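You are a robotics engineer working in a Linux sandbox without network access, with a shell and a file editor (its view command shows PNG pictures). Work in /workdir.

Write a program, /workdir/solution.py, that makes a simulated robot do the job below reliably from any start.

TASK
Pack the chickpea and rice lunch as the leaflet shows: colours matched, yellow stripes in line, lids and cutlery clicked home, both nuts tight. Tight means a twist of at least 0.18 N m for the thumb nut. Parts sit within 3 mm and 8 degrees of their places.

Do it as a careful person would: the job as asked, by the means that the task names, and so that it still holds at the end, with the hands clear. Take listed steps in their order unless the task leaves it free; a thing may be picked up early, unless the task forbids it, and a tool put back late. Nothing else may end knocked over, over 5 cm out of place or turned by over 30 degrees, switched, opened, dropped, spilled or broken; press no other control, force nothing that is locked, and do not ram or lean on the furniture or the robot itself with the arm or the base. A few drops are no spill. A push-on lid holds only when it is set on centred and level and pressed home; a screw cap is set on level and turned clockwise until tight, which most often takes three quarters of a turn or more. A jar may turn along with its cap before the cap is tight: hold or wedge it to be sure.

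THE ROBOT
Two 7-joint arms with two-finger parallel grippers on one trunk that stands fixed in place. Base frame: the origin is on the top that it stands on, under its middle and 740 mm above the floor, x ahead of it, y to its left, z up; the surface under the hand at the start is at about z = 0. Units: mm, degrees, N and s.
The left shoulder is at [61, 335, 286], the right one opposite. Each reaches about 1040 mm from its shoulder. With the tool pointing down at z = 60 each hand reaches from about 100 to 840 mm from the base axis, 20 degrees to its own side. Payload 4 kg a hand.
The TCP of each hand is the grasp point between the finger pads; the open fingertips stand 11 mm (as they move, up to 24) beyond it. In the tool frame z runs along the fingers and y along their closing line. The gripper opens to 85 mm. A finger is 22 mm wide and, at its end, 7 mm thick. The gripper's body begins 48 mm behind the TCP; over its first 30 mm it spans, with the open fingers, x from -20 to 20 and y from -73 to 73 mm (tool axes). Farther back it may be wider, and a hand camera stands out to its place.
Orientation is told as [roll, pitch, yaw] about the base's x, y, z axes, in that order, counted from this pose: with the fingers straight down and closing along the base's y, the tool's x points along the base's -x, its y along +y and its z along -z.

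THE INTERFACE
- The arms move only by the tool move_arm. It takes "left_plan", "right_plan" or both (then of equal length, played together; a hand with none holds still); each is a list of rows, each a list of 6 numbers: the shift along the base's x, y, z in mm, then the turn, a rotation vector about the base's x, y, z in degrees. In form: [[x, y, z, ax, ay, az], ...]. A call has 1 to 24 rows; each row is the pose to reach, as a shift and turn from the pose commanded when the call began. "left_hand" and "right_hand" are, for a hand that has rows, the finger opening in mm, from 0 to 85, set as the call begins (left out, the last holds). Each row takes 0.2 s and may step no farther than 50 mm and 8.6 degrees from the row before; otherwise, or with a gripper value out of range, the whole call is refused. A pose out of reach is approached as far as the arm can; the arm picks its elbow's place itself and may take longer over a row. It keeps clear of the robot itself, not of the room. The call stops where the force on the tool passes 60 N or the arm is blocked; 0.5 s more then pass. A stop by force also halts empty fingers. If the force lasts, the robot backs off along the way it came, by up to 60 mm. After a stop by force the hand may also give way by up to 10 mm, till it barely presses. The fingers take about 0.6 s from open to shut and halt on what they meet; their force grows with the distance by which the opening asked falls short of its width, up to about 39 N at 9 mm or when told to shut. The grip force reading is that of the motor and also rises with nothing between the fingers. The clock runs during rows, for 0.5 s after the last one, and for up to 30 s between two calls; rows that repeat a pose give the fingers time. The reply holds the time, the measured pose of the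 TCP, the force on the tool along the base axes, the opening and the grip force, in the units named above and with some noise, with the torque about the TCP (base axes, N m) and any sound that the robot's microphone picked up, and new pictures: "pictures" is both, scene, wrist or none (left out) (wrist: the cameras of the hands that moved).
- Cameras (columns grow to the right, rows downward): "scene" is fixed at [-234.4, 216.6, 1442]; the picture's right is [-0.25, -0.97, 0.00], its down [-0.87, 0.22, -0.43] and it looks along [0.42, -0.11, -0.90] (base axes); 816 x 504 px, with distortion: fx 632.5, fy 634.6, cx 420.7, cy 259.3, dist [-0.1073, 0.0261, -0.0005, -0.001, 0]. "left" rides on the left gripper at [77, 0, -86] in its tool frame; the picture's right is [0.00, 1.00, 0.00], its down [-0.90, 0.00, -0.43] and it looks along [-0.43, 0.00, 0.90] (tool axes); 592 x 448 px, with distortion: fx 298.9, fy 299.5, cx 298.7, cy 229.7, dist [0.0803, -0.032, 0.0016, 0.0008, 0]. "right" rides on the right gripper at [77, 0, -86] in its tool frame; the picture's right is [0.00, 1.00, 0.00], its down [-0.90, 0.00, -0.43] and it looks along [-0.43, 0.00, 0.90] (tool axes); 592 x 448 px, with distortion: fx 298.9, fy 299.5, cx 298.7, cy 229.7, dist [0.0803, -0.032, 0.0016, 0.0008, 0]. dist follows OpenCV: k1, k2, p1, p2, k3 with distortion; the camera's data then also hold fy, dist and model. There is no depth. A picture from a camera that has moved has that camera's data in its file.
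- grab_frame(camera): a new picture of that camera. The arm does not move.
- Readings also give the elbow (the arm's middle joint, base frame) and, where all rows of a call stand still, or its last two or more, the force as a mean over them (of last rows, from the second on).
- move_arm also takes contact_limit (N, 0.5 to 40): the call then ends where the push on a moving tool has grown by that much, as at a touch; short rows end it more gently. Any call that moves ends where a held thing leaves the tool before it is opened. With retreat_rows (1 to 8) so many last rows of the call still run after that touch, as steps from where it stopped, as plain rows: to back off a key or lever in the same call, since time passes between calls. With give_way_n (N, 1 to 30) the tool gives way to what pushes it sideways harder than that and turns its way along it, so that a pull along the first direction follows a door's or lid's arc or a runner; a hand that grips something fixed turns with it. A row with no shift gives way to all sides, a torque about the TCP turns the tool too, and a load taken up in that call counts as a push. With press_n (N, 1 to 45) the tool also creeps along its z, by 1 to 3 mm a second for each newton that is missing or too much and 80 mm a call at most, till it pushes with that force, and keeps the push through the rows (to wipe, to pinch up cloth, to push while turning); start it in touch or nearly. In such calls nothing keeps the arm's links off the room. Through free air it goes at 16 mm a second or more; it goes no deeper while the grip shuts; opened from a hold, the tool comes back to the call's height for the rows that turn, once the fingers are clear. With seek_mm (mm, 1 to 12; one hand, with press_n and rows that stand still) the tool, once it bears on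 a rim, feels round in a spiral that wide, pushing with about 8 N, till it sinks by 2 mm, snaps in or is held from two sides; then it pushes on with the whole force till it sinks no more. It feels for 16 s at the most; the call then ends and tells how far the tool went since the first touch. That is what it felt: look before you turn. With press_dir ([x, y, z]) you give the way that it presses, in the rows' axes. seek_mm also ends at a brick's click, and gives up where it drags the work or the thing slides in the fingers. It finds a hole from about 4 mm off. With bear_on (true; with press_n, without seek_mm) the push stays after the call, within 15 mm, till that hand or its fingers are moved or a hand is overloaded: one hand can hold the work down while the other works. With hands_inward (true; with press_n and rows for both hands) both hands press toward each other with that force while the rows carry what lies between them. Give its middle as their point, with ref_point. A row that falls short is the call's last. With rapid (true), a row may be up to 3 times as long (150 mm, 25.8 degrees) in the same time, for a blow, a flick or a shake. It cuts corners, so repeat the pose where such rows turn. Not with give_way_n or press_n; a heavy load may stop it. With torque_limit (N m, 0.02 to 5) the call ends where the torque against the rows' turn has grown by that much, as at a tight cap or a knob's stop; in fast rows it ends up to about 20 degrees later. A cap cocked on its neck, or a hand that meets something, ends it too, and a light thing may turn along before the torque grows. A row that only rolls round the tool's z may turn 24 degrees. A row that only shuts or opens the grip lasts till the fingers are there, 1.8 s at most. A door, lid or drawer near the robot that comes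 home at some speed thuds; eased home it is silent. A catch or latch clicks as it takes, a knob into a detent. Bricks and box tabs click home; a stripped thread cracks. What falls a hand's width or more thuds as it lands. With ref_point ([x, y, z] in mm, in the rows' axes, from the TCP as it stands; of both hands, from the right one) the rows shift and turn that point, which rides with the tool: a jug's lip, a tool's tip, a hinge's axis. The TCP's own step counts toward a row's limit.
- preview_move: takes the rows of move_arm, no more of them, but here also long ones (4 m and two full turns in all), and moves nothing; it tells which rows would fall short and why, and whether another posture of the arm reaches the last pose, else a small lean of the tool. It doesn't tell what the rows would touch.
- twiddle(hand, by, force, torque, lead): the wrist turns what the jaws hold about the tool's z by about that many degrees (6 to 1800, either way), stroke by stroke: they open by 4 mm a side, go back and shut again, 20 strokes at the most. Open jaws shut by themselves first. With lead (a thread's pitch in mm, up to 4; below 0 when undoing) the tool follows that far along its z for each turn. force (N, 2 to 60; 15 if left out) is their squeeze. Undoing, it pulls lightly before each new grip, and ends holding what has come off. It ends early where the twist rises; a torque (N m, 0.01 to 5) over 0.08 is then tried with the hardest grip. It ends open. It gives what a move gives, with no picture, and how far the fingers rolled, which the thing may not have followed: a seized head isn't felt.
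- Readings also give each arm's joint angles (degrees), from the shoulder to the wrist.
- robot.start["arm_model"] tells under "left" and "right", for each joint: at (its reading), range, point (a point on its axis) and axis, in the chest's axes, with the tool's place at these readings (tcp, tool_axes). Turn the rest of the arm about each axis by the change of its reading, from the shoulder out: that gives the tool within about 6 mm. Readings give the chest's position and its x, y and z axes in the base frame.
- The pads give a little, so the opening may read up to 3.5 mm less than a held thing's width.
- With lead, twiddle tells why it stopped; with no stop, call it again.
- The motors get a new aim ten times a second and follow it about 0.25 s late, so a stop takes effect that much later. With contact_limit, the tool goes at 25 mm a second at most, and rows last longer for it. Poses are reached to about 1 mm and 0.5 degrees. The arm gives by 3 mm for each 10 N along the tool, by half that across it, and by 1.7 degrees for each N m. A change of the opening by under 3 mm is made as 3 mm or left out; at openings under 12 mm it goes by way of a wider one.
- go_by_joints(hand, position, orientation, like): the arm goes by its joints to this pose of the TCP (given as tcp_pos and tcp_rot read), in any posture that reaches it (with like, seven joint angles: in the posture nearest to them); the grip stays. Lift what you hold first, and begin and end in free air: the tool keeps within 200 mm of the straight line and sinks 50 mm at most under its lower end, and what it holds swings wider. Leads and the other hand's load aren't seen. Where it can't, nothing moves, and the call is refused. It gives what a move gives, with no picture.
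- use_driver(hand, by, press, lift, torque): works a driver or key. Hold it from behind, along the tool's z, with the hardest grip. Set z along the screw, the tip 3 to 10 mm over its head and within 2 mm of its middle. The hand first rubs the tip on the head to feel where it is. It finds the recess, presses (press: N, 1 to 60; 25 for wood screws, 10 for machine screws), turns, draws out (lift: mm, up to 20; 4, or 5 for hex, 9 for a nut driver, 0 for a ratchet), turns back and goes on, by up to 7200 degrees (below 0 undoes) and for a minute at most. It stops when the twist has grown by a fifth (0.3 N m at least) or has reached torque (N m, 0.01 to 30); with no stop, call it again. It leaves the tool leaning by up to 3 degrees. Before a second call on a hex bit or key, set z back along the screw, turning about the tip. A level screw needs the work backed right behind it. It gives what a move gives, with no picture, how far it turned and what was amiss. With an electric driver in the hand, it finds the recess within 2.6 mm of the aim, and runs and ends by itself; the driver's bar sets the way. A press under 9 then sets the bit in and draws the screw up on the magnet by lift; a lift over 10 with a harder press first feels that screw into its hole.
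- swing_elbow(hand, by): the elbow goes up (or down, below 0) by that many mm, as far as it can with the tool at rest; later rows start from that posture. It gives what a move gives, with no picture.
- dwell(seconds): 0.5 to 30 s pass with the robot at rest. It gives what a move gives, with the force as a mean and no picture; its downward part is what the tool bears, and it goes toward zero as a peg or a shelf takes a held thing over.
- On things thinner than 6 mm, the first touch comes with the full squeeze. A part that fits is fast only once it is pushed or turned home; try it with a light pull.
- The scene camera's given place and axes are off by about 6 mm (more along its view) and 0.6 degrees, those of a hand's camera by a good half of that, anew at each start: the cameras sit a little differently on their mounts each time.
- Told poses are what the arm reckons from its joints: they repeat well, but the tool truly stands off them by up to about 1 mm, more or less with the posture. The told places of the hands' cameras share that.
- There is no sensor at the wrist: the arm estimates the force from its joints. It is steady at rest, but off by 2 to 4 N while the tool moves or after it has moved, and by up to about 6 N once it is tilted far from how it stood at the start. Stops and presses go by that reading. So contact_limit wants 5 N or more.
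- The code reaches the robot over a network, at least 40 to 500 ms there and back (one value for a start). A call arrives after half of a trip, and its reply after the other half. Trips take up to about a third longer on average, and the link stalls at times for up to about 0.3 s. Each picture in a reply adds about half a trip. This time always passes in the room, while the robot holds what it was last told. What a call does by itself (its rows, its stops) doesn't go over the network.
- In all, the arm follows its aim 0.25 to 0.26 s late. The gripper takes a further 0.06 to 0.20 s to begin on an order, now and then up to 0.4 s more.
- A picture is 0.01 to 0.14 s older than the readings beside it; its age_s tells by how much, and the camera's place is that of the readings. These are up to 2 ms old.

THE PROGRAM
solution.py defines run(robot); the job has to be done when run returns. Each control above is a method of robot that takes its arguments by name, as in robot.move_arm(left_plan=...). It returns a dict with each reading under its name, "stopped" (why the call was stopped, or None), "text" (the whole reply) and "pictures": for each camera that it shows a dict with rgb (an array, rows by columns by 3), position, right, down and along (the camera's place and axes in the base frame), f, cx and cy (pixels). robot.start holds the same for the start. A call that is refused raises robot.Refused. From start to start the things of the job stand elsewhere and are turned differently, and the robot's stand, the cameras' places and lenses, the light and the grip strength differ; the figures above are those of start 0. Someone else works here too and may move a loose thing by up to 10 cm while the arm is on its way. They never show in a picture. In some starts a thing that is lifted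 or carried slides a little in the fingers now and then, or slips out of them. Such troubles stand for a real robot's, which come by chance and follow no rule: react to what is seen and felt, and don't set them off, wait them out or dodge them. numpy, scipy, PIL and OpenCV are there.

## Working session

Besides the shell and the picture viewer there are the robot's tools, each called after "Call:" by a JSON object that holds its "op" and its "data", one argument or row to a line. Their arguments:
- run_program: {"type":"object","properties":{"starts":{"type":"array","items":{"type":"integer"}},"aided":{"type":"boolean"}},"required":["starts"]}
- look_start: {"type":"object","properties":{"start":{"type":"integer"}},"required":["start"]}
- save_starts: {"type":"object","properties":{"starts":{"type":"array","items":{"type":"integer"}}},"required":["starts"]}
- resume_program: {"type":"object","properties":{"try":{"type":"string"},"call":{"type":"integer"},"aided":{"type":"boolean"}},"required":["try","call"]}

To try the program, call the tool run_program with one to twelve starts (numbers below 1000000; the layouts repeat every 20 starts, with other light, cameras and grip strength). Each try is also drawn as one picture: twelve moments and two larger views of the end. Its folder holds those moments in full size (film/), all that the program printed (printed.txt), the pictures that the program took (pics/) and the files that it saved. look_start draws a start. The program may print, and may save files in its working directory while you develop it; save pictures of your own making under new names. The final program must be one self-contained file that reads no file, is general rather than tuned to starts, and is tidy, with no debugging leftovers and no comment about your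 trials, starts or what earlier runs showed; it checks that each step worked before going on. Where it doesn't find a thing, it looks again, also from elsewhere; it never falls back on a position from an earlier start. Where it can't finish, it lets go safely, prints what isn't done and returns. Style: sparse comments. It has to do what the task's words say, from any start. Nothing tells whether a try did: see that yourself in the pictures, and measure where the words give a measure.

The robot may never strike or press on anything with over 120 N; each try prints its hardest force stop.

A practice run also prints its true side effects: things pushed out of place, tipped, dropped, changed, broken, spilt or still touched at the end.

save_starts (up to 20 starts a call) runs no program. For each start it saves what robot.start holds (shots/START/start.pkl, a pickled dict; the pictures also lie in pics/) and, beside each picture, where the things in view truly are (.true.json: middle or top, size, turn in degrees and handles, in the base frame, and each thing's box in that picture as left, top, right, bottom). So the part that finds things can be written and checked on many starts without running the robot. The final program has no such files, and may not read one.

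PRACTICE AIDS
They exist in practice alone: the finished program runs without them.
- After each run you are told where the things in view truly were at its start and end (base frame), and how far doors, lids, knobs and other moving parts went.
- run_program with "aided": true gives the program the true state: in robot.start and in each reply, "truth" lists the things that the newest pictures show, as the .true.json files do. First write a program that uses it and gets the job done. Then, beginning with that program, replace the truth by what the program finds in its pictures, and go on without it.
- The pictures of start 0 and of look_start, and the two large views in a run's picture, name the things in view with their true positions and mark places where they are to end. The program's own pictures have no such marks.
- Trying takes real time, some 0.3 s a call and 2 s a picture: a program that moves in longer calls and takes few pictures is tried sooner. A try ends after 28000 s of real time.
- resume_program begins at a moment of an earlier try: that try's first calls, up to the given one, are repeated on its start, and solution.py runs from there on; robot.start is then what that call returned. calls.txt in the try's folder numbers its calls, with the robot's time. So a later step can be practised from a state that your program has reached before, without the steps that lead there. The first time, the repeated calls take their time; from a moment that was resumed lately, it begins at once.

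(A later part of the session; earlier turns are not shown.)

```bash
cd /workdir && cat src/arm.py src/plan.py
```

```text
# ---------------------------------------------------------------- the arms

DOWN = np.diag([-1.0, 1, -1, 1])
UPPER_ARM, FOREARM, WRIST = 421.0, 314.0, 310.0
NEAR, FAR, APART, TRUNK = 260.0, 712.0, 178.0, 0.0


class Trouble(Exception):
    """A step did not go as planned."""


class Blocked(Trouble):
    """An arm met something on its way."""


def tool(x, y, z, yaw, pitch=0.0):
    return shift(x, y, z) @ turn(z=yaw) @ turn(y=pitch) @ DOWN


def raised(pose, by):
    return shift(z=by) @ pose


def between(A, B, share):
    step = twist(degrees=share * rotvec(B @ inv(A))) @ A
    step[:3, 3] = A[:3, 3] + share * (B[:3, 3] - A[:3, 3])
    return step


def paced(poses, step=42.0, swing=7.5):
    """Rows along a path that start and end softly."""
    cost = np.cumsum([0] + [max(distance(A, B) / step, angle(A, B) / swing, 1e-6) for A, B in zip(poses, poses[1:])])
    count = int(np.ceil(1.4 * cost[-1]))
    time = np.arange(1, count + 1) / count
    places = np.interp(cost[-1] * (time - 0.4 * np.sin(2 * np.pi * time) / (2 * np.pi)), cost, np.arange(len(poses)))
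    starts = np.minimum(places.astype(int), len(poses) - 2)
    return [between(poses[k], poses[k + 1], p - k) for k, p in zip(starts, places)]


class Hand:
    """One arm: the pose last commanded, its camera's mount and what it holds."""

    def __init__(self, robot, side):
        self.robot, self.side = robot, side
        self.sign = 1 if side == 'left' else -1
        self.shoulder = np.array([61, 335 * self.sign, 286.0])
        parks = [tool(x, y * self.sign, 380, 180 + 60 * self.sign) for x, y in ((90, 790), (420, 640))]
        eye = robot.start['pictures']['scene']['position']
        self.park = parks[int(np.linalg.norm(raised(parks[0], 150)[:3, 3] - eye) < 330)]
        self.mount, self.mat = np.zeros(6), np.zeros(3)
        self.load = self.hold = self.seen = None
        self.heard = False
        self.take(robot.start, moved=True)

    def take(self, reply, moved=False):
        self.reply = reply
        self.pose = shift(*self.read('tcp_pos'))
        self.pose[:3, :3] = Rotation.from_euler('xyz', self.read('tcp_rot'), degrees=True).as_matrix() @ DOWN[:3, :3]
        if moved:
            self.aim = self.pose

    def read(self, name):
        return self.reply[f'{self.side}_{name}']

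    def polar(self, pose):
        """The wrist's distance and bearing from the shoulder, the TCP's height, the hand's roll and its lean."""
        out = apply(pose, (0, 0, -WRIST)) - self.shoulder
        bearing, yaw = np.degrees(np.arctan2(out[1], out[0])), yaw_of(pose)
        return np.r_[np.hypot(*out[:2]), bearing, pose[2, 3], (yaw - bearing) % 360, rotvec(turn(z=-yaw) @ pose @ DOWN)]

    def from_polar(self, polar):
        """The pose with these figures, drawn into reach."""
        radius, bearing, z, roll = polar[:4]
        pose = turn(z=bearing + roll) @ twist(degrees=polar[4:]) @ DOWN
        back = -WRIST * pose[:3, 2]
        rise = z + back[2] - self.shoulder[2]
        radius = np.clip(radius, np.sqrt(max(NEAR ** 2 - rise ** 2, 170 ** 2)), np.sqrt(FAR ** 2 - rise ** 2))
        out = np.array([np.cos(np.radians(bearing)), np.sin(np.radians(bearing))])
        pose[:3, 3] = *(self.shoulder[:2] + radius * out - back[:2]), z
        while radius > 400 and self.berth(pose) < APART:
            radius, pose[:2, 3] = radius - 4, pose[:2, 3] - 4 * out
        return pose

    def berth(self, pose):
        """The wrist's distance from the other upper arm when that is parked."""
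        upper = np.array([0.16, -0.34 * self.sign, 0.93])
        out = apply(pose, (0, 0, -WRIST)) - self.shoulder * (1, -1, 1)
        return np.linalg.norm(out - max(out @ upper, 0) * upper)

    def bend(self, pose):
        """The angle between the hand and the forearm while the elbow is up."""
        out = apply(pose, (0, 0, -WRIST)) - self.shoulder
        span, across = np.linalg.norm(out), np.hypot(*out[:2])
        slope = np.arctan2(out[2], across) - np.arccos((span ** 2 + FOREARM ** 2 - UPPER_ARM ** 2) / (2 * span * FOREARM))
        return np.degrees(np.arccos(np.r_[np.cos(slope) * out[:2] / across, np.sin(slope)] @ pose[:3, 2]))

    def wound(self):
        """The hand's roll, counted on past a full turn."""
        rough = 180 - self.sign * self.read('joint angles')[6]
        return rough + wrap(self.polar(self.aim)[3] - rough)

    def strain(self, pose):
        """How awkward a pose is for the arm; infinite out of its reach."""
        wrist = apply(pose, (0, 0, -WRIST))
        span, berth = np.linalg.norm(wrist - self.shoulder), self.berth(pose)
        roll = abs(self.polar(pose)[3] - 180)
        if not NEAR <= span <= FAR or roll > 160 or berth < APART or wrist[0] < TRUNK or self.bend(pose) > 106:
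            return np.inf
        return (2 * ramp(span, 370, NEAR) ** 2 + ramp(span, 660, FAR) + 2 * ramp(roll, 120, 160) ** 2
                + 2 * ramp(berth, APART + 40, APART) + 12 * ramp(wrist[0], TRUNK + 125, TRUNK) ** 2)

    def ease(self, pose):
        """The strain of reaching straight down to the place of this pose."""
        x, y, z = pose[:3, 3]
        return self.strain(tool(x, y, z + 20, self.polar(tool(x, y, z, 0))[1] + 180))

    def route(self, goal, clear, front=180.0):
        """Round the shoulder to the goal, no higher than it takes for each pose to be clear.

        The hand changes its reach, roll and lean at bearings within front of straight ahead."""
        a, b = self.polar(self.aim), self.polar(goal)
        stops = [a, *(np.r_[p[0], np.clip(p[1], -front, front), p[2:]] for p in (a, b)), b]
        counts = np.ceil(np.max(np.abs(np.diff(stops, axis=0)) / (20, 2.5, np.inf, 8, 4, 4, 4), 1) + (0, 1e-6, 0))
        line = np.vstack([a] + [np.linspace(p, q, int(n) + 1)[1:] for p, q, n in zip(stops, stops[1:], counts)])
        count = len(line) - 1
        for polar in line:
            polar[2] = min(a[2], b[2])
            while polar[2] < 370 and not clear(self.from_polar(polar)):
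                polar[2] += 12
        z = np.maximum(line[:, 2], np.r_[a[2], np.zeros(count - 1), b[2]])
        steps = np.abs(np.arange(count + 1)[:, None] - np.arange(count + 1))
        z = (z - 25 * np.maximum(steps - 1, 0)).max(1)
        line[:, 2] = np.minimum(np.maximum.accumulate(z), np.maximum.accumulate(z[::-1])[::-1])
        if count == 1 and all(clear(pose) for pose in (self.aim, goal)):
            return [self.aim, goal]
        return [self.aim, *(self.from_polar(polar) for polar in line), goal]

    def reaches(self, path):
        picks = np.unique(np.linspace(1, len(path) - 1, 24).round().astype(int))
        return 'short' not in self.robot.preview_move(**{f'{self.side}_plan': self.rows([path[k] for k in picks])})['text']

    def way(self, goal, clear):
        """A route that the arm can follow."""
        for front in (180, 55):
            path = self.route(goal, clear, front)
            if self.reaches(path):
                return path
        raise Trouble(f'the {self.side} arm cannot get there')

    def raise_elbow(self):
        """Swings the elbow back up if it has strayed to a side."""
        line = apply(self.pose, (0, 0, -WRIST)) - self.shoulder
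        line /= np.linalg.norm(line)
        out = self.read('elbow') - self.shoulder
        out -= (out @ line) * line
        sag = np.linalg.norm(out) * np.hypot(*line[:2]) - out[2]
        if sag > 0.12 * np.linalg.norm(out):
            self.take(self.robot.swing_elbow(hand=self.side, by=float(max(sag, 10))))

    def rows(self, poses):
        rows, last = [], np.zeros(3)
        for pose in poses:
            spin = rotvec(pose @ inv(self.aim))
            last = min((spin, spin * (1 - 360 / (np.linalg.norm(spin) + 1e-9)) if spin.any() else spin),
                       key=lambda s: np.linalg.norm(s - last))
            rows.append([float(v) for v in np.r_[pose[:3, 3] - self.aim[:3, 3], last]])
        return rows

    def play(self, poses, opening=None, look=False, **options):
        """Runs through the poses; tells why the arm stopped early, if it did."""
        if opening is not None:
            options[f'{self.side}_hand'] = float(np.clip(opening, 0, 85))
        self.heard = False
        for k in range(0, len(poses), 24):
            if look and k + 24 >= len(poses):
                options['pictures'] = 'wrist'
            line = [self.aim] + poses[k:k + 24]
            self.take(self.robot.move_arm(**{f'{self.side}_plan': self.rows(line[1:])}, **options))
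            self.aim = line[-1]
            self.heard |= 'snap' in self.reply['text'] or 'click' in self.reply['text']
            gone = 'left the tool' in (self.reply['stopped'] or '')
            if self.load and (gone or self.read('finger_gap') < GRIPS[self.load.kind][0] / 2):
                part, self.load, self.aim = self.load, None, self.pose
                part.lose(self.pose @ self.hold)
                raise Trouble(f'the {part.name} slipped out of the fingers')
            if self.reply['stopped']:
                line = [between(A, B, share) for A, B in zip(line, line[1:]) for share in np.linspace(0, 1, 21)]
                self.aim = min(line, key=lambda p: distance(p, self.pose))
                return self.reply['stopped']
        return None

    def follow(self, path, opening=None, look=False, step=42.0):
        """Moves through free air."""
        poses = paced(path, step)
        stopped = self.play(poses + poses[-1:] * (2 * look), opening, look)
        if stopped or distance(self.pose, self.aim) > 7 or angle(self.pose, self.aim) > 3:
            note('blocked', stopped, self.aim, self.pose, distance(self.pose, self.aim), angle(self.pose, self.aim), self.read('joint angles'), self.read('force'))
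            self.aim = self.pose
            raise Blocked(f'the {self.side} arm did not get through')
        if look:
            self.aim = between(self.aim, self.pose, 0.5 if distance(self.aim, self.pose) < 1.5 else 0.9)
            return self.view()

    def go(self, goal, opening=None, look=False, step=42.0):
        return self.follow([self.aim, goal], opening, look, step)

    def feel(self, goal, limit, step=2.0):
        """Goes straight towards the goal until the push grows by the limit; tells whether it did."""
        count = int(np.ceil(distance(self.aim, goal) / step + 0.01))
        return bool(self.play([between(self.aim, goal, (k + 1) / count) for k in range(count)], contact_limit=limit))

    def roll(self, degrees, step=22.0, **options):
        """Rolls the hand about its own axis, clockwise as seen from above."""
        count = int(abs(degrees) / step) + 1
        stopped = self.play([self.aim @ turn(z=degrees * (k + 1) / count) for k in range(count)], **options)
        if stopped:
            self.aim = self.pose
        return stopped

    def slid(self, change, sunk):
        """The hold after the load has shifted and turned between the pads."""
        pads = shift(z=fingertip(GRIPS[self.load.kind][0]) - 8)
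        return shift(z=sunk) @ pads @ twist(change[:3], change[3:]) @ inv(pads) @ self.hold

    def fit_load(self, view, spread, stages, sunk=0):
        """The hold that suits the view best, and its support."""
        camera = inv(view.pose) @ view.tool
        change, support, _ = align(lambda x: [Sighting(view, self.load, view.tool @ self.slid(x, sunk))],
                                   lambda x: [camera @ self.slid(x, sunk)], spread, stages)
        return self.slid(change, sunk), support

    def view(self):
        self.seen = View(self.reply['pictures'][self.side], self.pose[:3, 3], self.read('finger_gap'), self.mount, self.mat)
        self.mat[2] = self.seen.mat[2]
        return self.seen

    def unwind(self):
        """Takes up the posture with the elbow high and every joint far from its limits."""
        if self.aim[2, 3] < 360:
            polar = self.polar(self.aim)
            polar[2] = 370
            self.play(paced([self.aim, self.from_polar(polar)]))
        pose = tool(330, 335 * self.sign + 70, 350, 90 * self.sign)
        self.take(self.robot.go_by_joints(hand=self.side, position=[float(v) for v in pose[:3, 3]],
                                          orientation=[0, 0, 90 * self.sign],
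                                          like=[-14, 0, 0, 100, 0, 80, 90 + 14 * self.sign]))
        self.aim = pose
# ---------------------------------------------------------------- grips and free room

# kind: width between the pads, height of the fingertips, spots (x, y), headings of the hand
GRIPS = {'tub': (52.0, 27.0, [(0, y) for y in (0, 10, -10, 21, -21)], (90, -90)),
         'lid': (57.3, 2.0, [(0, y) for y in (0, 10, -10, 21, -21)], (90, -90)),
         'shallow': (2.8, 20.0, [(x, y) for x in (0, 20, -20) for y in (56.8, -56.8)], (0, 180)),
         'cover': (12.2, 20.0, [(0, 0)], (0, 180)),
         'pot': (38.0, 12.0, [(0, 0)], range(0, 360, 15)),
         'cap': (43.6, 2.0, [(0, 0)], range(0, 360, 15)),
         'nut': (26.9, 3.0, [(0, 0)], range(0, 360, 15)),
         **dict.fromkeys(CUTLERY, (14.2, 1.8, [(x, 0) for x in (-23, 0, -46, 10, -54)], (0, 180)))}
SIDE_LEANS = {'tub': (8, 15), 'lid': (6,), **dict.fromkeys(CUTLERY, (8, 15))}
MARGIN, LEEWAY = 18.0, 110.0


def grips(part):
    """Poses of the tool in the part's frame, each with its cost. A leaning hand takes low parts with its lower corner."""
    width, height, spots, headings = GRIPS[part.kind]
    for pitch in (0, 10, -10, 20, -20, 30, -30, 40, -40):
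        lean = pitch * (height < 10)
        lift, back = 5 * np.sin(np.radians(abs(lean))), shift(6 * np.sign(lean), 0, -fingertip(width))
        for x, y in spots:
            off = np.hypot(x - spots[0][0], abs(y) - abs(spots[0][1]))
            for yaw in headings:
                yield abs(pitch) / 10 + off / 20, tool(x, y, height + lift, yaw, pitch) @ back


def tipping_grips(part):
    """Grips on an overturned part. From a strong lean the hand can swing it a quarter turn and still put it down."""
    far = part.skin.max(0)[::2]
    for yaw, lean in ((0, 60), (0, 55), (0, 50), (180, 40), (180, 35), (180, 30), *product((0, 180), (0, 12, 24))):
        back = np.array([np.sin(np.radians(lean)), np.cos(np.radians(lean))])
        x, z = np.max([(0, far[1] / 2) - 8 * back, (2 - far[0], 2) + 11 * back[::-1], far - 26], 0)
        grip = tool(x, 0, z, yaw, -lean if yaw else lean) @ shift(z=-fingertip(GRIPS[part.kind][0]))
        for heading in TURNS[min(part.period, 180)]:
            pose = turn(z=heading) @ grip
            yield 5 if righted(part.lie, pose) is part.lie else abs(abs(lean - 45) - 10) / 12, pose


def righted(lie, grip):
    """The lie after that quarter turn, if the grip allows one towards upright."""
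    axis = np.cross((0, 0, 1), grip[:3, 2])
    if np.linalg.norm(axis) < 0.45 or grip[:2, 2] @ lie[:2, 2] > 0.3:
        return lie
    lie = twist(degrees=90 * axis / np.linalg.norm(axis)) @ lie
    return np.eye(4) if tilt_of(lie) < 45 else turn(z=-np.degrees(np.arctan2(lie[1, 2], lie[0, 2]))) @ lie


def skews(part):
    """Turns of a grip in the part's frame: towards upright where the part leans, or to the side of either finger."""
    _, height, spots, headings = GRIPS[part.kind]
    pivot, axis = shift(*spots[0], height + 4), np.cross((0, 0, 1), part.pose[2, :3])
    turns = [by * axis / np.linalg.norm(axis) for by in {min(tilt_of(part.pose), most) for most in (12, 25)} if by > 5]
    turns += [sign * by * turn(z=headings[0])[:3, 0] for by in SIDE_LEANS.get(part.kind, ()) for sign in (1, -1)]
    return [pivot @ twist(degrees=by) @ inv(pivot) for by in turns]


@lru_cache(None)
def hand_skin(gap):
    return np.vstack([solid.skin(12) for solid in gripper(gap)])


class Seat:
    """A place on a packed part. The entry is the height over it at which a load first meets the guide."""

    def __init__(self, host, at, entry, guide=None):
        self.host, self.at, self.entry, self.guide = host, at, entry, guide or host

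    @property
    def pose(self):
        return self.host.pose @ self.at


class Scene:
    """Where everything is thought to be."""

    def __init__(self):
        self.parts = kit()
        self.deep, self.shallow, self.cover = self.parts[:3]
        self.rods = Part('rods', 'steel')
        self.ground = None
        self.fixtures = [(Solid(oval(104), 0, 345), shift(60, y)) for y in (-332, 332)]
        self.packed = [self.deep]
        self.box_moved = False

    def seats(self, part):
        """The places that the leaflet allows for the part."""
        kind, colour = part.kind, part.colour
        if kind == 'tub':
            bases = [(self.deep, shift(FRAMES[colour], 0, FLOOR), 6)]
        elif kind == 'pot':
            bases = [(self.shallow, shift(*RINGS[colour], FLOOR), 6)]
        elif kind in ('lid', 'cap'):
            bases = [(p, shift(z=p.height - 8), 8) for p in self.parts if p.colour == colour and p.kind in ('tub', 'pot')]
        elif kind in CUTLERY:
            bases = [(self.cover, shift(0, CLIPS[colour], PLATE), 8.5)]
        else:
            z = {'shallow': DEEP, 'cover': DEEP + SHALLOW, 'nut': DEEP + SHALLOW + EAR}[kind]
            spots = [shift(x, 0, z) for x in ((-ROD, ROD) if kind == 'nut' else (0,))]
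            bases = [(self.deep, at, ROD_TOP - z, self.rods) for at in spots
                     if not any(p.kind == kind and distance(p.pose, self.deep.pose @ at) < 50 for p in self.packed)]
        return [Seat(host, at @ turn(z=yaw), *rest) for host, at, *rest in bases if host in self.packed
                for yaw in TURNS[part.period]]

    def loose(self):
        return [p for p in self.parts if p not in self.packed]

    def over_box(self, part):
        return (np.abs(apply(inv(self.deep.pose), part.pose[:3, 3])[:2]) < (93, 58)).all()

    def standing(self, but=None):
        return [p for p in self.parts if p.pose is not None and p is not but]

    def obstacles(self, but=None, near=None, reach=200.0):
        return [(s, p.pose) for p in self.standing(but) if near is None or distance(p.pose, near) < reach + p.radius
                for s in p.solids if s.radius > 12]

    def room(self, pose, gap, but=None):
        """The hand's least distance from the things and the leaflet, and its body's from the mat."""
        skin = hand_skin(round(gap))
        least = min(50.0, apply(pose, skin[skin[:, 2] < -10])[:, 2].min() - MAT)
        points = [apply(p.pose, p.skin) for p in self.standing(but) if distance(p.pose, pose) < 260 + p.radius]
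        if points:
            points = apply(inv(pose), np.vstack(points))
            for solid in gripper(round(gap)):
                near = points[np.linalg.norm(points - solid.middle, axis=1) < solid.radius + least]
                least = min(least, solid.clearance(np.eye(4), near).min(initial=least))
        for solid, at in self.fixtures:
            least = min(least, solid.clearance(at, apply(pose, skin)).min())
        return least

    def headroom(self, pose, gap):
        """The hand's height over the mat or the table."""
        points = apply(pose, hand_skin(round(gap)))
        return (points[:, 2] - self.ground.level(points)).min()

    def passes(self, hand, pose, wary=False):
        """Whether the hand and its load keep above the things and off the leaflet; if wary, above a moved box too."""
        if self.ground is None:
            return pose[2, 3] > 320
        points = apply(pose, hand_skin(round(GRIPS[hand.load.kind][0] if hand.load else 85))[::3])
        if hand.load:
            points = np.vstack([points, apply(pose @ hand.hold, hand.load.skin[::3])])
        if points[:, 2].min() < 62:
            return False
        for part in self.standing(hand.load):
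            low = points[points[:, 2] < part.pose[2, 3] + part.skin[:, 2].max() + MARGIN]
            local = apply(inv(part.pose), low)[:, :2]
            margin = MARGIN + LEEWAY * (part in self.packed and (wary or self.box_moved))
            if (np.abs(local) < np.abs(part.skin[:, :2]).max(0) + margin).all(1).any():
                return False
        return all(s.clearance(at, points).min() > 10 for s, at in self.fixtures)
```

```bash
cd /workdir && cat src/parts.py src/vis.py; cat src/x_drop.py src/x_log.py; cat sm.sh sd.sh
```

```text
# ---------------------------------------------------------------- the parts (origin: middle of the underside)

MAT = 6.0
ROD, ROD_TOP = 106.0, 128.0
DEEP, SHALLOW, FLOOR, PLATE, EAR = 62.0, 44.0, 4.0, 5.0, 8.0
FRAMES = {'white': -42.0, 'red': 42.0}
RINGS = {'orange': (45.0, 26.0), 'blue': (-45.0, 26.0), 'yellow': (45.0, -26.0), 'green': (-45.0, -26.0)}
CLIPS = {'black': 36.0, 'white': -36.0}
CUTLERY = ('fork', 'spoon')
CONTENTS = {'red tub': ('red', 'orange'), 'white tub': ('grain',), 'orange pot': ('orange', 'red'),
            'blue pot': ('blue', 'cream'), 'yellow pot': ('yellow', 'cream')}
# The ways in which a fallen part can lie, each turned so that the fingers close along y.
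ON_END, ON_TOP, ON_SIDE = (lie @ turn(z=90) for lie in (turn(y=90), turn(y=180), turn(x=90)))
LIES = {'tub': (ON_END, ON_TOP, ON_SIDE), **dict.fromkeys(('lid', 'pot', 'cap', 'nut'), (ON_END, ON_TOP))}
TURNS = {0: range(0, 360, 15), 180: (0, 180), 360: (0,)}


def shapes(kind, colour):
    body = rounded(186, 116, 7)
    ends = [shift(-ROD), shift(ROD)]

    def ears(height):
        return [Solid(oval(size), 0, height, 'teal', at, hole=size < 10) for size in (21.4, 7.7) for at in ends]

    if kind == 'rods':
        return [Solid(oval(5.4), 114, ROD_TOP - 0.3, 'steel', at) for at in ends]
    if kind == 'deep':
        return ([Solid(body, 0, DEEP, 'teal', wall=2.4, floor=FLOOR)]
                + [Solid(rounded(61, 106, 1), FLOOR, 10, c, shift(x), wall=3.4) for c, x in FRAMES.items()]
                + [Solid(rounded(25, 24.5, 6), 0, 10, 'teal', at) for at in ends]
                + [Solid(oval(5.4), 10, 114, None, at) for at in ends] + shapes('rods', 'steel'))
    if kind == 'shallow':
        return ([Solid(body, 0, SHALLOW, 'teal', wall=2.4, floor=FLOOR)] + ears(9.5)
                + [Solid(oval(45.4), FLOOR, 10, c, shift(*at), wall=2.8) for c, at in RINGS.items()])
    if kind == 'cover':
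        return ([Solid(body, 0, PLATE - 0.3, 'teal')] + ears(EAR)
                + [block(-44.4, 44.4, -6, 6, 26, 35, 'teal', 2), block(-43, -33, -6, 6, 5, 26), block(33, 43, -6, 6, 5, 26)]
                + [block(-12, 12, -58.4, -49, 5.2, 5.6, 'yellow')]
                + [block(x - 5, x + 5, y + dy - 1.3, y + dy + 1.3, PLATE, 13.5, c)
                   for c, y in CLIPS.items() for x in (-55, 8) for dy in (-9, 9)])
    if kind == 'tub':
        return [Solid(rounded(52, 98, 4), 0, 46, colour, wall=1.4, floor=38)]
    if kind == 'lid':
        return [Solid(rounded(57.3, 103.3, 1), 0, 12, colour)]
    if kind == 'pot':
        return [Solid(oval(38), 0, 30, colour, wall=1.2, floor=25)]
    if kind == 'cap':
        return [Solid(oval(42.6), 0, 12, colour)]
    if kind == 'nut':
        at = np.eye(4)
        return [Solid(oval(size), 4.5, 15.7, colour, at, hole=size < 10) for size in (26.5, 6.7)] + [Solid(oval(14), 0, 4.5, 'steel')]
    if kind == 'spoon':
        return [block(-65, 23, -7, 7, 3, 10, colour, 2), block(-64, 23, -6, 6, 0, 2.5),
                Solid(oval(44.5, 31), 9.5, 11, colour, shift(43.5))]
    return [block(-65, 22, -6.7, 6.7, 1.5, 10, colour, 2),
            Solid([(20, -6), (34, -11.5), (65, -11.5), (65, 11.5), (34, 11.5), (20, 6)], 2, 5, colour)]


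class Part:
    def __init__(self, kind, colour):
        self.kind, self.colour = kind, colour
        self.name = kind if colour == 'teal' or kind in ('nut', *CUTLERY) else f'{colour} {kind}'
        self.pose = self.last = None
        self.lay(np.eye(4))

    def lay(self, lie):
        """Models the part as it lies when turned like this."""
        solids = shapes(self.kind, self.colour)
        skin = apply(lie, np.vstack([s.skin() for s in solids if not s.hole and s.high - s.low > 1]))
        self.tipped = tilt_of(lie) > 1
        foot = np.r_[(skin.min(0) + skin.max(0))[:2] / 2, skin[:, 2].min()] * self.tipped
        self.lie, self.skin = shift(*-foot) @ lie, skin - foot
        self.solids = carried(solids, self.lie)
        self.height = float(self.skin[:, 2].max()) if self.tipped else solids[0].high
        self.radius = np.linalg.norm(self.skin[:, :2], axis=1).max()
        self.period = {'tub': 180, 'lid': 180, 'pot': 0, 'cap': 0, 'nut': 0}.get(self.kind, 360) if lie[0, 2] < 0.5 else 360
        self.looks = CONTENTS.get(self.name, (self.colour,))
        if self.tipped:
            self.looks = tuple({self.colour, *self.looks} - {'grain'})
        return self

    def flip(self):
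        """Takes the part to lie with its top on the other side."""
        if abs(self.lie[2, 2]) < 0.5:
            self.pose = self.pose @ turn(z=180)
        else:
            self.lay(np.eye(4) if self.tipped else ON_TOP).pose = self.pose @ turn(z=90)

    def lose(self, pose):
        self.pose, self.last = None, pose


class Assembly:
    """Parts that stand together, in the frame of the first."""

    def __init__(self, parts):
        self.colour, self.looks, self.height = parts[0].colour, parts[0].looks, parts[0].height
        self.solids = [s for part in parts for s in carried(part.solids, inv(parts[0].pose) @ part.pose)]


def kit():
    return ([Part(kind, 'teal') for kind in ('deep', 'shallow', 'cover')]
            + [Part(kind, colour) for kind in ('lid', 'tub') for colour in FRAMES]
            + [Part(kind, colour) for kind in ('cap', 'pot') for colour in RINGS]
            + [Part('spoon', 'white'), Part('fork', 'black'), Part('nut', 'black'), Part('nut', 'black')])
# ---------------------------------------------------------------- pictures

CAMERA = shift(76.8, 0, -86.3) @ np.array([[0, -0.9026, -0.4305, 0], [1, 0, 0, 0], [0, -0.4305, 0.9026, 0], [0, 0, 0, 1]])
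HUES = {'red': (-38, 22, 0.30), 'orange': (28, 69, 0.33), 'yellow': (71, 112, 0.36), 'green': (122, 172, 0.33),
        'teal': (176, 218, 0.30), 'blue': (222, 268, 0.40)}


def ramp(value, start, end):
    return np.clip((value - start) / (end - start), 0, 1)


def tones(rgb):
    """Red over green, green over blue and brightness, as logarithms."""
    log = np.log(np.asarray(rgb, np.float32) + 6)
    return np.stack([log[..., 0] - log[..., 1], log[..., 1] - log[..., 2], log.mean(-1)], -1)


def likeness(tone, colour):
    """How much tones, taken relative to the mat's, look like the colour."""
    a, b, light = tone[..., 0], tone[..., 1], tone[..., 2]
    if colour in HUES:
        start, end, strength = HUES[colour]
        off = np.abs(wrap(np.degrees(np.arctan2(b, a)) - (start + end) / 2))
        return ramp(off - (end - start) / 2, 5, -5) * ramp(np.hypot(a, b), strength - 0.1, strength + 0.1)
    if colour == 'steel':
        return ramp(a, -0.25, -0.12) * ramp(light, -0.7, -0.4)
    if colour == 'cream':
        return ramp(light, 0.25, 0.45) * ramp(a, 0.15, 0.05)
    if colour == 'mat':
        return ramp(np.hypot(a, b), 0.11, 0.06) * ramp(np.abs(light + 0.2), 0.6, 0.45)
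    if colour == 'wood':
        return ramp(a, 0.06, 0.12) * ramp(np.hypot(a - 0.15, b - 0.05), 0.25, 0.18)
    if colour == 'paper':
        return ramp(np.hypot(a + 0.05, b + 0.1), 0.25, 0.18) * ramp(light, 0.15, 0.3)
    grey = ramp(np.hypot(a + 0.1, b + 0.16), 0.34, 0.2)
    if colour == 'white':
        return grey * ramp(light - 2.5 * np.clip(b, -0.15, 0.1), 0.15, 0.55)
    return grey * ramp(light + 1.5 * np.clip(b, -0.2, 0), -0.4, -0.7)


class View:
    """A picture of a hand's camera. The mount is the hand's own array, so calibration reaches earlier views."""

    def __init__(self, picture, tcp, gap, mount, mat):
        self.rgb = np.asarray(picture['rgb'], np.float32)
        self.focal = np.array([picture['f'], picture.get('fy', picture['f'])])
        self.centre = np.array([picture['cx'], picture['cy']])
        self.dist = np.asarray(picture.get('dist', np.zeros(5)), float)
        axes = np.stack([picture['right'], picture['down'], picture['along']], 1)
        self.tool = shift(*tcp)
        self.tool[:3, :3] = Rotation.from_matrix(axes @ CAMERA[:3, :3].T).as_matrix()
        self.gap, self.mount = int(round(gap)), mount
        self.mat = self.mat_tone(mat)
        self.masks, self.load = {}, []

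    def mat_tone(self, usual):
        tone = tones(cv2.resize(self.rgb[:int(0.58 * len(self.rgb))], None, fx=0.2, fy=0.2,
                                interpolation=cv2.INTER_AREA)).reshape(-1, 3)
        found = np.array(usual, float)
        for width in (0.05, 0.04, 0.04):
            near = np.hypot(*(tone[:, :2] - found[:2]).T) < width
            if near.mean() < 0.08:
                return np.array(usual, float)
            found = np.r_[np.median(tone[near, :2], 0), np.percentile(tone[near, 2], 60)]
        return found

    @property
    def pose(self):
        return self.tool @ CAMERA @ twist(self.mount[:3], self.mount[3:])

    def pixels(self, q):
        """Pixels of points given in the camera's frame."""
        depth = np.maximum(q[..., 2], 1.0)
        x, y = np.clip(q[..., 0] / depth, -1.5, 1.5), np.clip(q[..., 1] / depth, -1.5, 1.5)
        k1, k2, p1, p2, k3 = self.dist
        r = x * x + y * y
        gain = 1 + r * (k1 + r * (k2 + r * k3))
        return np.stack([x * gain + 2 * p1 * x * y + p2 * (r + 2 * x * x),
                         y * gain + 2 * p2 * x * y + p1 * (r + 2 * y * y)], -1) * self.focal + self.centre

    def project(self, points):
        return self.pixels(apply(inv(self.pose), points))

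    def within(self, uv, border=3):
        size = np.array(self.rgb.shape[1::-1])
        return ((uv > border) & (uv < size - 1 - border)).all(-1)

    def sample(self, uv, image=None):
        uv = np.asarray(uv, np.float32)
        flat = uv.reshape(-1, uv.shape[-2], 2)
        image = self.rgb if image is None else image
        out = cv2.remap(image, flat[..., 0], flat[..., 1], cv2.INTER_LINEAR, borderMode=cv2.BORDER_REPLICATE)
        return out.reshape(uv.shape[:-1] + image.shape[2:])

    def mask(self, colour):
        """An image of how much each pixel looks like the colour, or is clear of the hand."""
        if colour not in self.masks:
            if colour == 'clear':
                image = np.ones(self.rgb.shape[:2], np.float32)
                for solid in fingers(self.gap):
                    hull = cv2.convexHull(np.round(self.project(apply(self.tool, solid.skin()))).astype(np.int32))
                    cv2.fillConvexPoly(image, hull, 0)
                image = cv2.erode(image, np.ones((17, 17)))
            elif colour == 'grain':
                tone = tones(self.rgb) - self.mat
                down, across = np.gradient(cv2.GaussianBlur(tone[..., 2], (0, 0), 1))
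                a, b, c = (cv2.GaussianBlur(k, (0, 0), 2.5) for k in (down * down, down * across, across * across))
                speckle = np.sqrt(np.maximum((a + c) / 2 - np.hypot((a - c) / 2, b), 0))
                off = np.linalg.norm((cv2.blur(tone, (5, 5)) - (0.04, 0.07, -0.05)) * (1, 1, 0.4), axis=-1)
                image = ramp(speckle - np.median(speckle), 0.006, 0.016) * ramp(off, 0.2, 0.12)
            else:
                image = likeness(tones(cv2.GaussianBlur(self.rgb, (0, 0), 0.7)) - self.mat, colour)
            self.masks[colour] = np.uint8(255 * image + 0.5)
        return self.masks[colour] / np.float32(255)

    def clear(self, uv):
        return self.within(uv) * self.sample(uv, self.mask('clear'))

    def hidden(self, points, obstacles, grow=1.0):
        """Which points the hand, its load or the obstacles, pairs of a solid and its pose, hide."""
        eye = self.pose[:3, 3]
        rays = points - eye
        length = np.linalg.norm(rays, axis=1)
        out = np.zeros(len(points), bool)
        for solid, pose, margin in ([(s, self.tool, grow) for s in fingers(self.gap)]
                                    + [(s, p, 0.3) for s, p in [*obstacles, *self.load] if not s.hole]):
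            to = apply(pose, solid.middle) - eye
            along = np.clip(rays @ to / length, 0, length)
            near = ~out & (to @ to - 2 * along * (rays @ to) / length + along ** 2 < (solid.radius + margin + 1) ** 2)
            if near.any():
                out[near] = solid.hides(pose, points[near], eye, margin)
        return out


def balance(views):
    """Sets one camera's views to the mat's tone, the commonest in the middle of the table, and returns it."""
    middle = np.array([(x, y, MAT) for x in range(280, 560, 15) for y in range(-100, 500, 15)], float)
    spots = [(view, view.project(middle)[None]) for view in views]
    tone = np.vstack([tones(view.sample(uv, cv2.blur(view.rgb, (5, 5))))[view.clear(uv) > 0.5] for view, uv in spots])
    near = np.linalg.norm(tone[:, None, :2] - tone[:, :2], axis=-1) < 0.03
    usual = np.median(tone[near[near.sum(1).argmax()]], 0)
    for view in views:
        view.mat = view.mat_tone(usual)
    return np.median([view.mat for view in views], 0)


class Sighting:
    """The edges of a part that one view should show, and the edges that its picture does show near them."""

    def __init__(self, view, part, pose, obstacles=(), grow=1.0):
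        self.view = view
        eye = apply(inv(pose), view.pose[:3, 3])
        found = []
        for solid in part.solids:
            if solid.colour:
                points, tangents, outward, kinds = solid.edges(eye)
                world = apply(pose, points)
                keep = view.within(view.project(world))
                if keep.any():
                    others = [(s, pose) for s in part.solids if s is not solid and not (solid.hole and s.at is solid.at)]
                    keep[keep] = ~view.hidden(world[keep], others + list(obstacles), grow)
                found.append([f[keep] for f in (points, tangents, outward, kinds, np.full(len(keep), solid.colour, 'U6'))])
        self.points, self.tangents, self.outward, self.kinds, self.colours = (np.concatenate(f) for f in zip(*found))
        self.expected = len(self.points)
        self.foods = [c for c in part.looks if c not in (part.colour, 'grain')]

    def search(self, placed, reach):
        """Lists the likely edges across each model edge; placed takes the part into the camera's frame."""
        view = self.view
        self.start = view.pixels(apply(placed, self.points))
        along = view.pixels(apply(placed, self.points + 0.1 * self.tangents)) - self.start
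        along /= np.linalg.norm(along, axis=1, keepdims=True) + 1e-12
        out = view.pixels(apply(placed, self.points + 0.1 * self.outward)) - self.start
        self.normals = np.c_[along[:, 1], -along[:, 0]]
        self.normals *= np.where((self.normals * out).sum(1) < 0, -1, 1)[:, None]
        steps = np.arange(-reach - 2, reach + 2.1, 0.5)
        line = self.start[:, None] + steps[None, :, None] * self.normals[:, None]
        colour = sum(view.sample(line + k * along[:, None]) for k in (-1.2, 0, 1.2)) / 3
        tone = tones(colour) - view.mat
        food = np.max([np.zeros(tone.shape[:2])] + [likeness(tone, name) for name in self.foods], 0)
        like = food.copy()
        for name in set(self.colours):
            rows = self.colours == name
            like[rows] = np.maximum(like[rows], likeness(tone[rows], name))
        linear = (colour / 255) ** GAMMA
        slope = (linear[:, 5:-3] - linear[:, 3:-5]) + 0.5 * (linear[:, 6:-2] - linear[:, 2:-6])
        scale = np.maximum(linear[:, 6:-2], linear[:, 2:-6]).mean(-1) + 0.02
        rate = np.linalg.norm(slope, axis=-1)
        inside = np.maximum(like[:, :-8], like[:, 2:-6])
        outside = like[:, 8:]
        darker = ramp(-slope.sum(-1) / (rate + 1e-9), 0, 1)
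        kinds = self.kinds[:, None]
        lip = np.maximum(inside * np.maximum(darker, 1 - outside), food[:, 8:] * (1 - food[:, :-8]))
        match = np.where(kinds == LIP, lip, inside * np.where(kinds == CREASE, darker, 1 - 0.6 * outside))
        contrast = rate / scale
        merit = contrast ** 2 / (contrast ** 2 + 0.2 ** 2) * (0.08 + 0.92 * match)
        peak = (rate[:, 1:-1] >= rate[:, :-2]) & (rate[:, 1:-1] > rate[:, 2:])
        merit = merit[:, 1:-1] * peak * (0.4 + 0.6 * rate[:, 1:-1] / (rate.max(1, keepdims=True) + 1e-9))
        best = np.argsort(-merit, 1)[:, :4]
        a, b, c = (np.take_along_axis(rate, best + k, 1) for k in range(3))
        self.offsets = steps[5:-5][best] + 0.5 * np.clip(0.5 * (a - c) / np.minimum(a - 2 * b + c, -1e-9), -0.5, 0.5)
        self.merits = np.take_along_axis(merit, best, 1)

    def travel(self, placed):
        return ((self.view.pixels(apply(placed, self.points)) - self.start) * self.normals).sum(1)

    def pull(self, travel, blur):
        """For each edge point, how far the picture's edge lies from it and how much that counts."""
        miss = self.offsets - travel[:, None]
        weight = self.merits * np.exp(-0.5 * (miss / blur) ** 2)
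        total = weight.sum(1)
        return (weight * miss).sum(1) / (total + 1e-9), total / (total + 0.25) * np.where(self.kinds == FOOT, 0.5, 1)

    def support(self, placed):
        miss = self.offsets - self.travel(placed)[:, None]
        return (np.minimum(self.merits / 0.5, 1) * np.exp(-0.5 * miss ** 2)).max(1)


GAMMA = 1.5


def align(look, place, spread, stages):
    """Fits parameters, whose prior is 0 +- spread, so that model edges meet the pictures' edges.

    look(x) gives the sightings, place(x) for each of them the part's pose in the camera's frame.
    Returns the parameters, the mean support of the edge points and their number."""
    x, spread = np.zeros(len(spread)), np.asarray(spread, float)
    for blur in stages:
        sightings = look(x)
        used = [k for k, s in enumerate(sightings) if s.expected]
        if not used:
            return x, 0.0, 0
        placed = place(x)
        for k in used:
            sightings[k].search(placed[k], np.ceil(2.2 * blur + 1))

        def travels(at):
            poses = place(at)
            return [sightings[k].travel(poses[k]) for k in used]

        origin, base = x.copy(), travels(x)
        slopes = np.stack([np.concatenate(travels(x + 0.01 * e)) - np.concatenate(base) for e in np.eye(len(x))], 1) / 0.01
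        cuts = np.cumsum([len(b) for b in base])[:-1]
        for _ in range(8):
            now = np.split(np.concatenate(base) + slopes @ (x - origin), cuts)
            miss, weight = (np.concatenate(v) for v in zip(*(sightings[k].pull(t, blur) for k, t in zip(used, now))))
            weight = weight / max(blur, 1.2) ** 2
            stiffness = slopes.T * weight @ slopes + np.diag(spread ** -2)
            x = x + np.linalg.solve(stiffness, slopes.T @ (weight * miss) - x / spread ** 2)
    placed = place(x)
    support = np.concatenate([sightings[k].support(placed[k]) for k in used])
    return x, support.mean(), len(support)
_P4 = Packer
class Packer(_P4):
    def pack(s):
        s.r = r = np.random.default_rng(int(abs(s.robot.start['left_tcp_pos'][1]) * 10) + 5)
        s.drops = ['tub', 'pot', 'pot', 'cap', 'cap'] + [str(r.choice(['lid', 'nut']))]
        s.hard = 0
        super().pack()
    def tighten_both(s): raise Trouble('enough')
    def run_down(s, hand, seat):
        s.release(hand); raise SystemError('enough')
    def check_hold(s, hand, view):
        part = hand.load
        if part.kind in s.drops and s.r.uniform() < 0.6:
            s.drops.remove(part.kind)
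            hand.go(shift(*s.r.normal(0, 12, 2), 10) @ hand.aim @ turn(y=s.r.uniform(-20, 20)))
            hand.load = None; part.lose(hand.pose @ hand.hold); hand.play([hand.aim] * 3, 85)
            note('##### DROP', part.name, part.last)
            raise Trouble('dropped on purpose')
        return super().check_hold(hand, view)
import pickle, re, traceback
_LOG = open('log.txt', 'w'); _VIEWS = []
def _f(w):
    if isinstance(w, np.ndarray) and w.shape == (4, 4):
        r = rotvec(w @ DOWN if w[2, 2] < 0 else w)
        return '[%.1f %.1f %.1f y%.1f t%.1f]' % (*w[:3, 3], yaw_of(w), min(tilt_of(w), 180 - tilt_of(w)))
    if isinstance(w, np.ndarray): return '(' + ' '.join('%.2f' % v for v in w.ravel()) + ')'
    if isinstance(w, (float, np.floating)): return '%.2f' % w
    return str(w)
def note(*words):
    print(' '.join(_f(w) for w in words), file=_LOG, flush=True)
class Spy:
    def __init__(s, robot): s.r = robot; s.start = robot.start; s.Refused = robot.Refused; s.n = 0; s.calls = open('replies.txt', 'w')
    def __getattr__(s, name):
        f = getattr(s.r, name)
        def call(**k):
            s.n += 1; r = f(**k)
            o = {a: b for a, b in k.items() if not a.endswith('_plan')}
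            print(s.n, name, o, '=>', r.get('text'), file=s.calls, flush=True)
            m = re.findall(r'(?im)^.*(?:sound|heard|click|thud|crack).*$', r.get('text', ''))
            if (r.get('stopped') and 'as much as was asked' not in r['stopped']) or m: note('  call', s.n, name, str(r.get('stopped'))[:110], [x[-120:] for x in m])
            s.last = r
            return r
        return call
_view = Hand.view
def _logged_view(self):
    v = _view(self)
    ok, jpg = cv2.imencode('.png', self.reply['pictures'][self.side]['rgb'])
    pic = dict(self.reply['pictures'][self.side], rgb=jpg)
    _VIEWS.append(dict(side=self.side, pic=pic, tcp=self.pose[:3, 3].copy(), gap=self.read('finger_gap'), mount=self.mount.copy(), mat=v.mat, call=self.robot.n,
                       load=self.load and self.load.name, hold=self.hold, parts=[(p.name, p.pose, p in _JOB[0].packed) for p in _JOB[0].parts] if _JOB else None,
                       lies=[p.lie for p in _JOB[0].parts] if _JOB else None))
    note('  view', len(_VIEWS) - 1, 'call', self.robot.n, self.side, self.pose, self.pose[:3, 3] - self.aim[:3, 3], [round(j) for j in self.read('joint angles')])
    return v
Hand.view = _logged_view
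_JOB = []
def _finish():
    pickle.dump(_VIEWS, open('views.pkl', 'wb'))
_run = run
_Packer = Packer
class Packer(_Packer):
    def __init__(s, robot):
        super().__init__(robot); _JOB.append(s)
def print(*a, **k):
    import builtins
    if 'file' in k: builtins.print(*a, **k)
    elif 'trying again' not in a[0]:
        if 'Giving up' in a[0]: note(traceback.format_exc())
        builtins.print(str(a[0])[:150])
def run(robot):
    import time; t0 = time.process_time()
    try: _run(Spy(robot))
    except Exception:
        note(traceback.format_exc()); print('CRASH', traceback.format_exc()[-300:])
    note('cpu', time.process_time() - t0)
    _finish()
for d in runs/$1_*; do echo "## $d $(tail -1 $d/calls.txt | cut -d' ' -f1-3) $(grep -c '^  view' $d/log.txt) views, $(grep -c RESULT $d/log.txt) results, $(grep -c '^  hop' $d/log.txt) hops, $(grep ^cpu $d/log.txt)"; awk '/^=====/{c=$2" "$3} /TROUBLE|FAULT|^blocked|^met|make room|gone|put down|Error|find box|located|thud|crack|passed its|held thing/{print "   ["c"] "$0}' $d/log.txt | cut -c1-170 | head -${2:-14}; done
grep -E '^#####|TIPPED|FLIP|located|TROUBLE|trouble|^=====|^blocked|^met|make room|gone|put down|RESULT|^drag|Error' runs/$1/log.txt | sed -n '/#####/,$p' | cut -c1-${4:-135} | awk -v n=${2:-3} '{k=substr($0,1,26); c[k]++; if (c[k]<=n) print}' | head -${3:-45}
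```

```bash
cd /workdir && grep -h -B0 -A0 'relief' runs/03[678]_*/log.txt | awk '{printf "%s %s\n",$4,$2}' | sort -n | awk '{b=int($1*10); s[b]=s[b]" "$2} END{for(b=3;b<=10;b++) print b/10":"s[b]}' | fold -w 200; bash sd.sh 038_start19 3 40; bash sd.sh 038_start14 4 40
```

```text
0.3: 0.07 0.08 0.10 0.10 0.07 0.19 0.26 0.05 0.07 0.11 0.06 0.06 0.06 0.07 0.07 0.07 0.07 0.07 0.08 0.16 0.19 0.19 0.21 0.22 0.24 0.26 0.36 0.02 0.07 0.11 0.15 0.17 0.17 0.18 0.18 0.19 0.19 0.20 0.20 
0.21 0.22 0.22 0.23 0.28 0.08 0.13 0.23 0.23 0.10 0.21 0.25 0.25 0.26 0.27 0.27 0.28 0.29 0.18 0.25 0.29 0.29 0.10 0.17
0.4: 0.08 0.10 0.15 0.25 0.07 0.09 0.13 0.32 0.13 0.14 0.19 0.66 0.09 0.16
0.5: 0.05 0.12 0.15 0.59
0.6: 0.50 0.53 0.50 0.05 0.55 0.57 1.09 0.08 0.51 0.51 0.59 0.60 0.56 0.37 0.78
0.7: 0.58 0.72 0.08 0.08 0.51 0.52 0.53 0.53 0.53 0.54 0.55 0.55 0.63 0.81 0.04 0.40 0.48 0.48 0.51 0.51 0.34 0.40 0.44 0.45 0.48 0.51 0.53 0.68 0.81 0.38 0.41 0.49 0.52 0.56 0.57 0.66 0.06 0.06 0.06 
0.06 0.06 0.06 0.06 0.08 0.08 0.08 0.08 0.08 0.08 0.09 0.09 0.51 0.52 0.53 0.56 0.59 0.59 0.60 0.61 0.62 0.64 0.04 0.04 0.50 0.60 0.70 0.03 0.04 0.05 0.49 0.51 0.52 0.69 0.02 0.07 0.26 0.30 0.46 0.47 
0.50 0.51 0.51 0.53 0.54 0.54 0.54 0.57 0.61
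0.8: 0.10 0.19 0.45 0.48 0.58 0.69 0.08 0.09 0.46 0.47 0.47 0.48 0.52 0.53 0.54 0.54 0.55 0.55 0.56 0.56 0.56 0.58 0.59 0.59 0.60 0.62 0.02 0.03 0.03 0.04 0.04 0.04 0.05 0.05 0.06 0.44 0.44 0.47 0.52 
0.57 0.60 0.60 0.65 0.71 0.02 0.03 0.03 0.03 0.05 0.28 0.52 0.54 0.64 1.04 0.04 0.05 0.05 0.30 0.40 0.44 0.45 0.53 0.04 0.06 0.36 0.51 0.54 0.55 0.58 0.58 0.60 0.04 0.06 0.06 0.06 0.12 0.19 0.33 0.36 
0.37 0.41 0.41 0.42 0.43 0.43 0.45 0.45 0.47 0.49 0.50 0.53 0.53 0.54 0.55 0.56 0.59 0.65 0.66 0.03 0.03 0.04 0.04 0.05 0.05 0.06 0.06 0.06 0.12 0.12 0.13 0.13 0.13 0.13 0.17 0.35 0.42 0.42 0.44 0.45 
0.46 0.49 0.49 0.50 0.53 0.54 0.54 0.57 0.05 0.07 0.18 0.18 0.26 0.42 0.44 0.06 0.07 0.09 0.20 0.26
0.9: 0.05 0.06 0.19 0.01 0.04 0.05 0.39 0.44 0.02 0.04 0.04 0.04 0.04 0.05 0.05 0.28 0.32 0.40 0.41 0.49 0.52 0.03 0.04 0.04 0.05 0.06 0.07 0.20 0.23 0.30 0.30 0.32 0.33 0.33 0.34 0.35 0.36 0.36 0.38 
0.39 0.43 0.94 0.02 0.03 0.03 0.03 0.03 0.03 0.04 0.04 0.05 0.06 0.09 0.23 0.24 0.28 0.29 0.30 0.32 0.32 0.33 0.34 0.36 0.38 0.39 0.40 0.41 0.42 0.04 0.23 0.32 0.08 0.04 0.06 0.05 0.06 0.07 0.07 0.08 
0.09 0.16 0.19 0.19 0.21 0.23 0.28 0.34 0.39 0.51
1: 0.43 0.87
##### DROP white tub [460.7 152.1 31.7 y90.0 t9.9]
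TROUBLE dropped on purpose
located white tub (0.00 0.00 1.00) [454.7 156.0 13.4 y96.9 t8.8]
===== white tub 3.54 left [0.0 21.0 47.8 y90.0 t0.0] 0.00 True
put down white tub [310.8 12.2 54.0 y148.9 t0.2]
===== white tub 2.06 left [0.0 21.0 47.8 y90.0 t0.0] 0.00 True
put down white tub [311.7 11.9 49.3 y149.9 t3.6]
===== white tub 2.06 left [0.0 21.0 47.8 y90.0 t0.0] 0.00 True
TROUBLE the white tub is not where it was
located white tub (0.00 0.00 1.00) [360.4 -17.5 5.0 y59.7 t0.1]
===== white tub 2.06 left [0.0 21.0 47.8 y90.0 t0.0] 0.00 True
RESULT white tub [-0.1 -0.2 -0.0 y-0.1 t0.0] 0.80
===== red tub 6.20 left [-0.0 7.1 46.5 y-90.0 t20.0] 0.00 True
RESULT red tub [-0.5 0.3 -0.0 y0.1 t0.0] 0.87
===== red lid 4.21 right [-0.0 -18.5 25.3 y-90.0 t10.0] 0.00 True
RESULT red lid [-0.3 -0.1 -0.0 y-0.0 t0.0] 0.83
===== white lid 4.14 right [0.0 -21.0 23.7 y90.0 t0.0] 0.00 True
##### DROP white lid [402.2 143.2 176.2 y95.4 t15.0]
TROUBLE dropped on purpose
located white lid (0.00 0.00 1.00) [405.2 142.8 67.1 y94.3 t12.5]
===== white lid 2.49 right [0.0 21.0 21.7 y90.0 t0.0] 0.00 True
RESULT white lid [-0.1 0.4 -0.0 y-0.2 t0.0] 0.86
===== shallow 0.20 left [0.0 56.8 44.3 y180.0 t0.0] 0.00 True
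TROUBLE the shallow is not where it was
located shallow (0.00 0.00 1.00) [620.9 345.1 5.9 y42.9 t0.0]
===== shallow 0.00 left [0.0 56.8 44.3 y180.0 t0.0] 0.00 True
RESULT shallow [0.0 0.0 0.0 y0.0 t0.0] 0.86
===== yellow pot 0.28 left [0.0 0.0 34.9 y-0.0 t0.0] 0.00 True
##### DROP yellow pot [472.0 87.8 168.7 y21.0 t7.7]
TROUBLE dropped on purpose
located yellow pot (1.00 0.00 0.00) [438.5 112.5 71.0 y90.1 t0.5]
make room yellow pot []
drag yellow pot [438.5 112.5 71.0 y90.1 t0.5] [5.2 19.3 0.0 y-0.0 t0.0] left [438.1 112.7 132.9 y30.0 t0.0] 22.59
dragged [443.5 130.7 132.7 y30.2 t0.4] [-0.7, -1.6, 3.8]
located yellow pot (1.00 0.00 0.00) [440.1 113.3 71.1 y94.1 t1.8]
make room yellow pot []
drag yellow pot [440.1 113.3 71.1 y94.1 t1.8] [5.2 19.3 0.0 y-0.0 t0.0] left [438.8 113.3 133.0 y30.0 t0.0] 23.43
dragged [444.1 130.8 133.8 y30.3 t0.5] [-1.2, -3.3, 5.1]
located yellow pot (0.00 0.00 -1.00) [437.1 115.9 70.5 y1.2 t13.2]
===== yellow pot 2.14 left [5.3 5.3 27.9 y-135.0 t30.0] 0.00 False
##### DROP white tub [457.7 207.2 166.9 y89.4 t18.7]
TROUBLE dropped on purpose
located white tub (0.00 0.00 1.00) [474.1 201.9 9.8 y89.9 t0.3]
===== white tub 2.97 left [0.0 24.6 47.5 y90.0 t10.0] 0.00 True
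RESULT white tub [-0.1 -0.7 -0.0 y0.0 t0.0] 0.80
===== red tub 3.44 left [0.0 -21.0 47.8 y90.0 t0.0] 0.00 True
RESULT red tub [-0.4 -0.6 -0.0 y0.3 t0.0] 0.81
===== white lid 5.64 right [0.0 11.1 26.3 y90.0 t20.0] 0.00 True
RESULT white lid [-0.4 0.6 -0.0 y-0.2 t0.0] 0.85
===== red lid 6.94 left [0.0 -21.0 23.7 y90.0 t0.0] 0.00 True
RESULT red lid [0.2 -0.4 -0.0 y0.0 t0.0] 0.80
===== shallow 0.00 left [0.0 56.8 44.3 y-0.0 t0.0] 0.00 True
RESULT shallow [0.0 -0.0 0.0 y-0.0 t0.0] 0.87
===== orange pot 0.28 left [0.0 0.0 34.9 y30.0 t0.0] 0.00 True
##### DROP orange pot [522.5 117.6 168.0 y-0.1 t7.8]
TROUBLE dropped on purpose
located orange pot (0.00 0.00 1.00) [445.8 115.8 71.0 y-0.4 t2.4]
===== orange pot 0.57 left [0.0 0.0 34.9 y165.0 t0.0] 0.00 True
##### DROP orange pot [458.9 142.2 169.1 y-0.5 t14.5]
TROUBLE dropped on purpose
gone nut [340.1 304.3 5.1 y0.3 t2.6] 0.27
located orange pot (0.00 0.00 1.00) [448.9 205.0 70.8 y-0.2 t1.5]
===== orange pot 0.57 left [0.0 0.0 34.9 y180.0 t0.0] 0.00 True
RESULT orange pot [1.5 0.4 -0.0 y-0.0 t0.0] 0.76
===== yellow pot 0.48 right [0.0 0.0 34.9 y-0.0 t0.0] 0.00 True
RESULT yellow pot [0.2 -0.0 0.0 y-0.0 t0.0] 0.88
===== blue pot 2.61 left [2.0 3.4 36.6 y60.0 t10.0] 0.00 True
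RESULT blue pot [-0.7 0.4 -0.0 y-0.0 t0.0] 0.72
===== green pot 5.05 left [6.8 3.9 33.6 y-150.0 t20.0] 0.00 True
RESULT green pot [0.6 0.2 0.0 y-0.0 t0.0] 0.81
===== yellow cap 1.14 left [0.0 0.0 26.2 y45.0 t0.0] 0.00 True
##### DROP yellow cap [451.9 108.5 120.1 y149.2 t8.4]
TROUBLE dropped on purpose
located yellow cap (1.00 0.00 0.00) [474.3 85.9 72.0 y79.1 t13.1]
make room yellow cap []
drag yellow cap [474.3 85.9 72.0 y79.1 t13.1] [19.3 5.2 0.0 y-0.0 t0.0] left [472.7 76.4 137.5 y180.0 t0.0] 3.69
dragged [491.9 81.6 138.3 y179.8 t0.1] [-2.8, 0.4, 2.8]
located yellow cap (1.00 0.00 0.00) [482.6 84.8 71.6 y78.8 t1.6]
make room yellow cap []
drag yellow cap [482.6 84.8 71.6 y78.8 t1.6] [20.0 0.0 0.0 y-0.0 t0.0] left [483.8 85.2 138.2 y30.0 t0.0] 8.16
```

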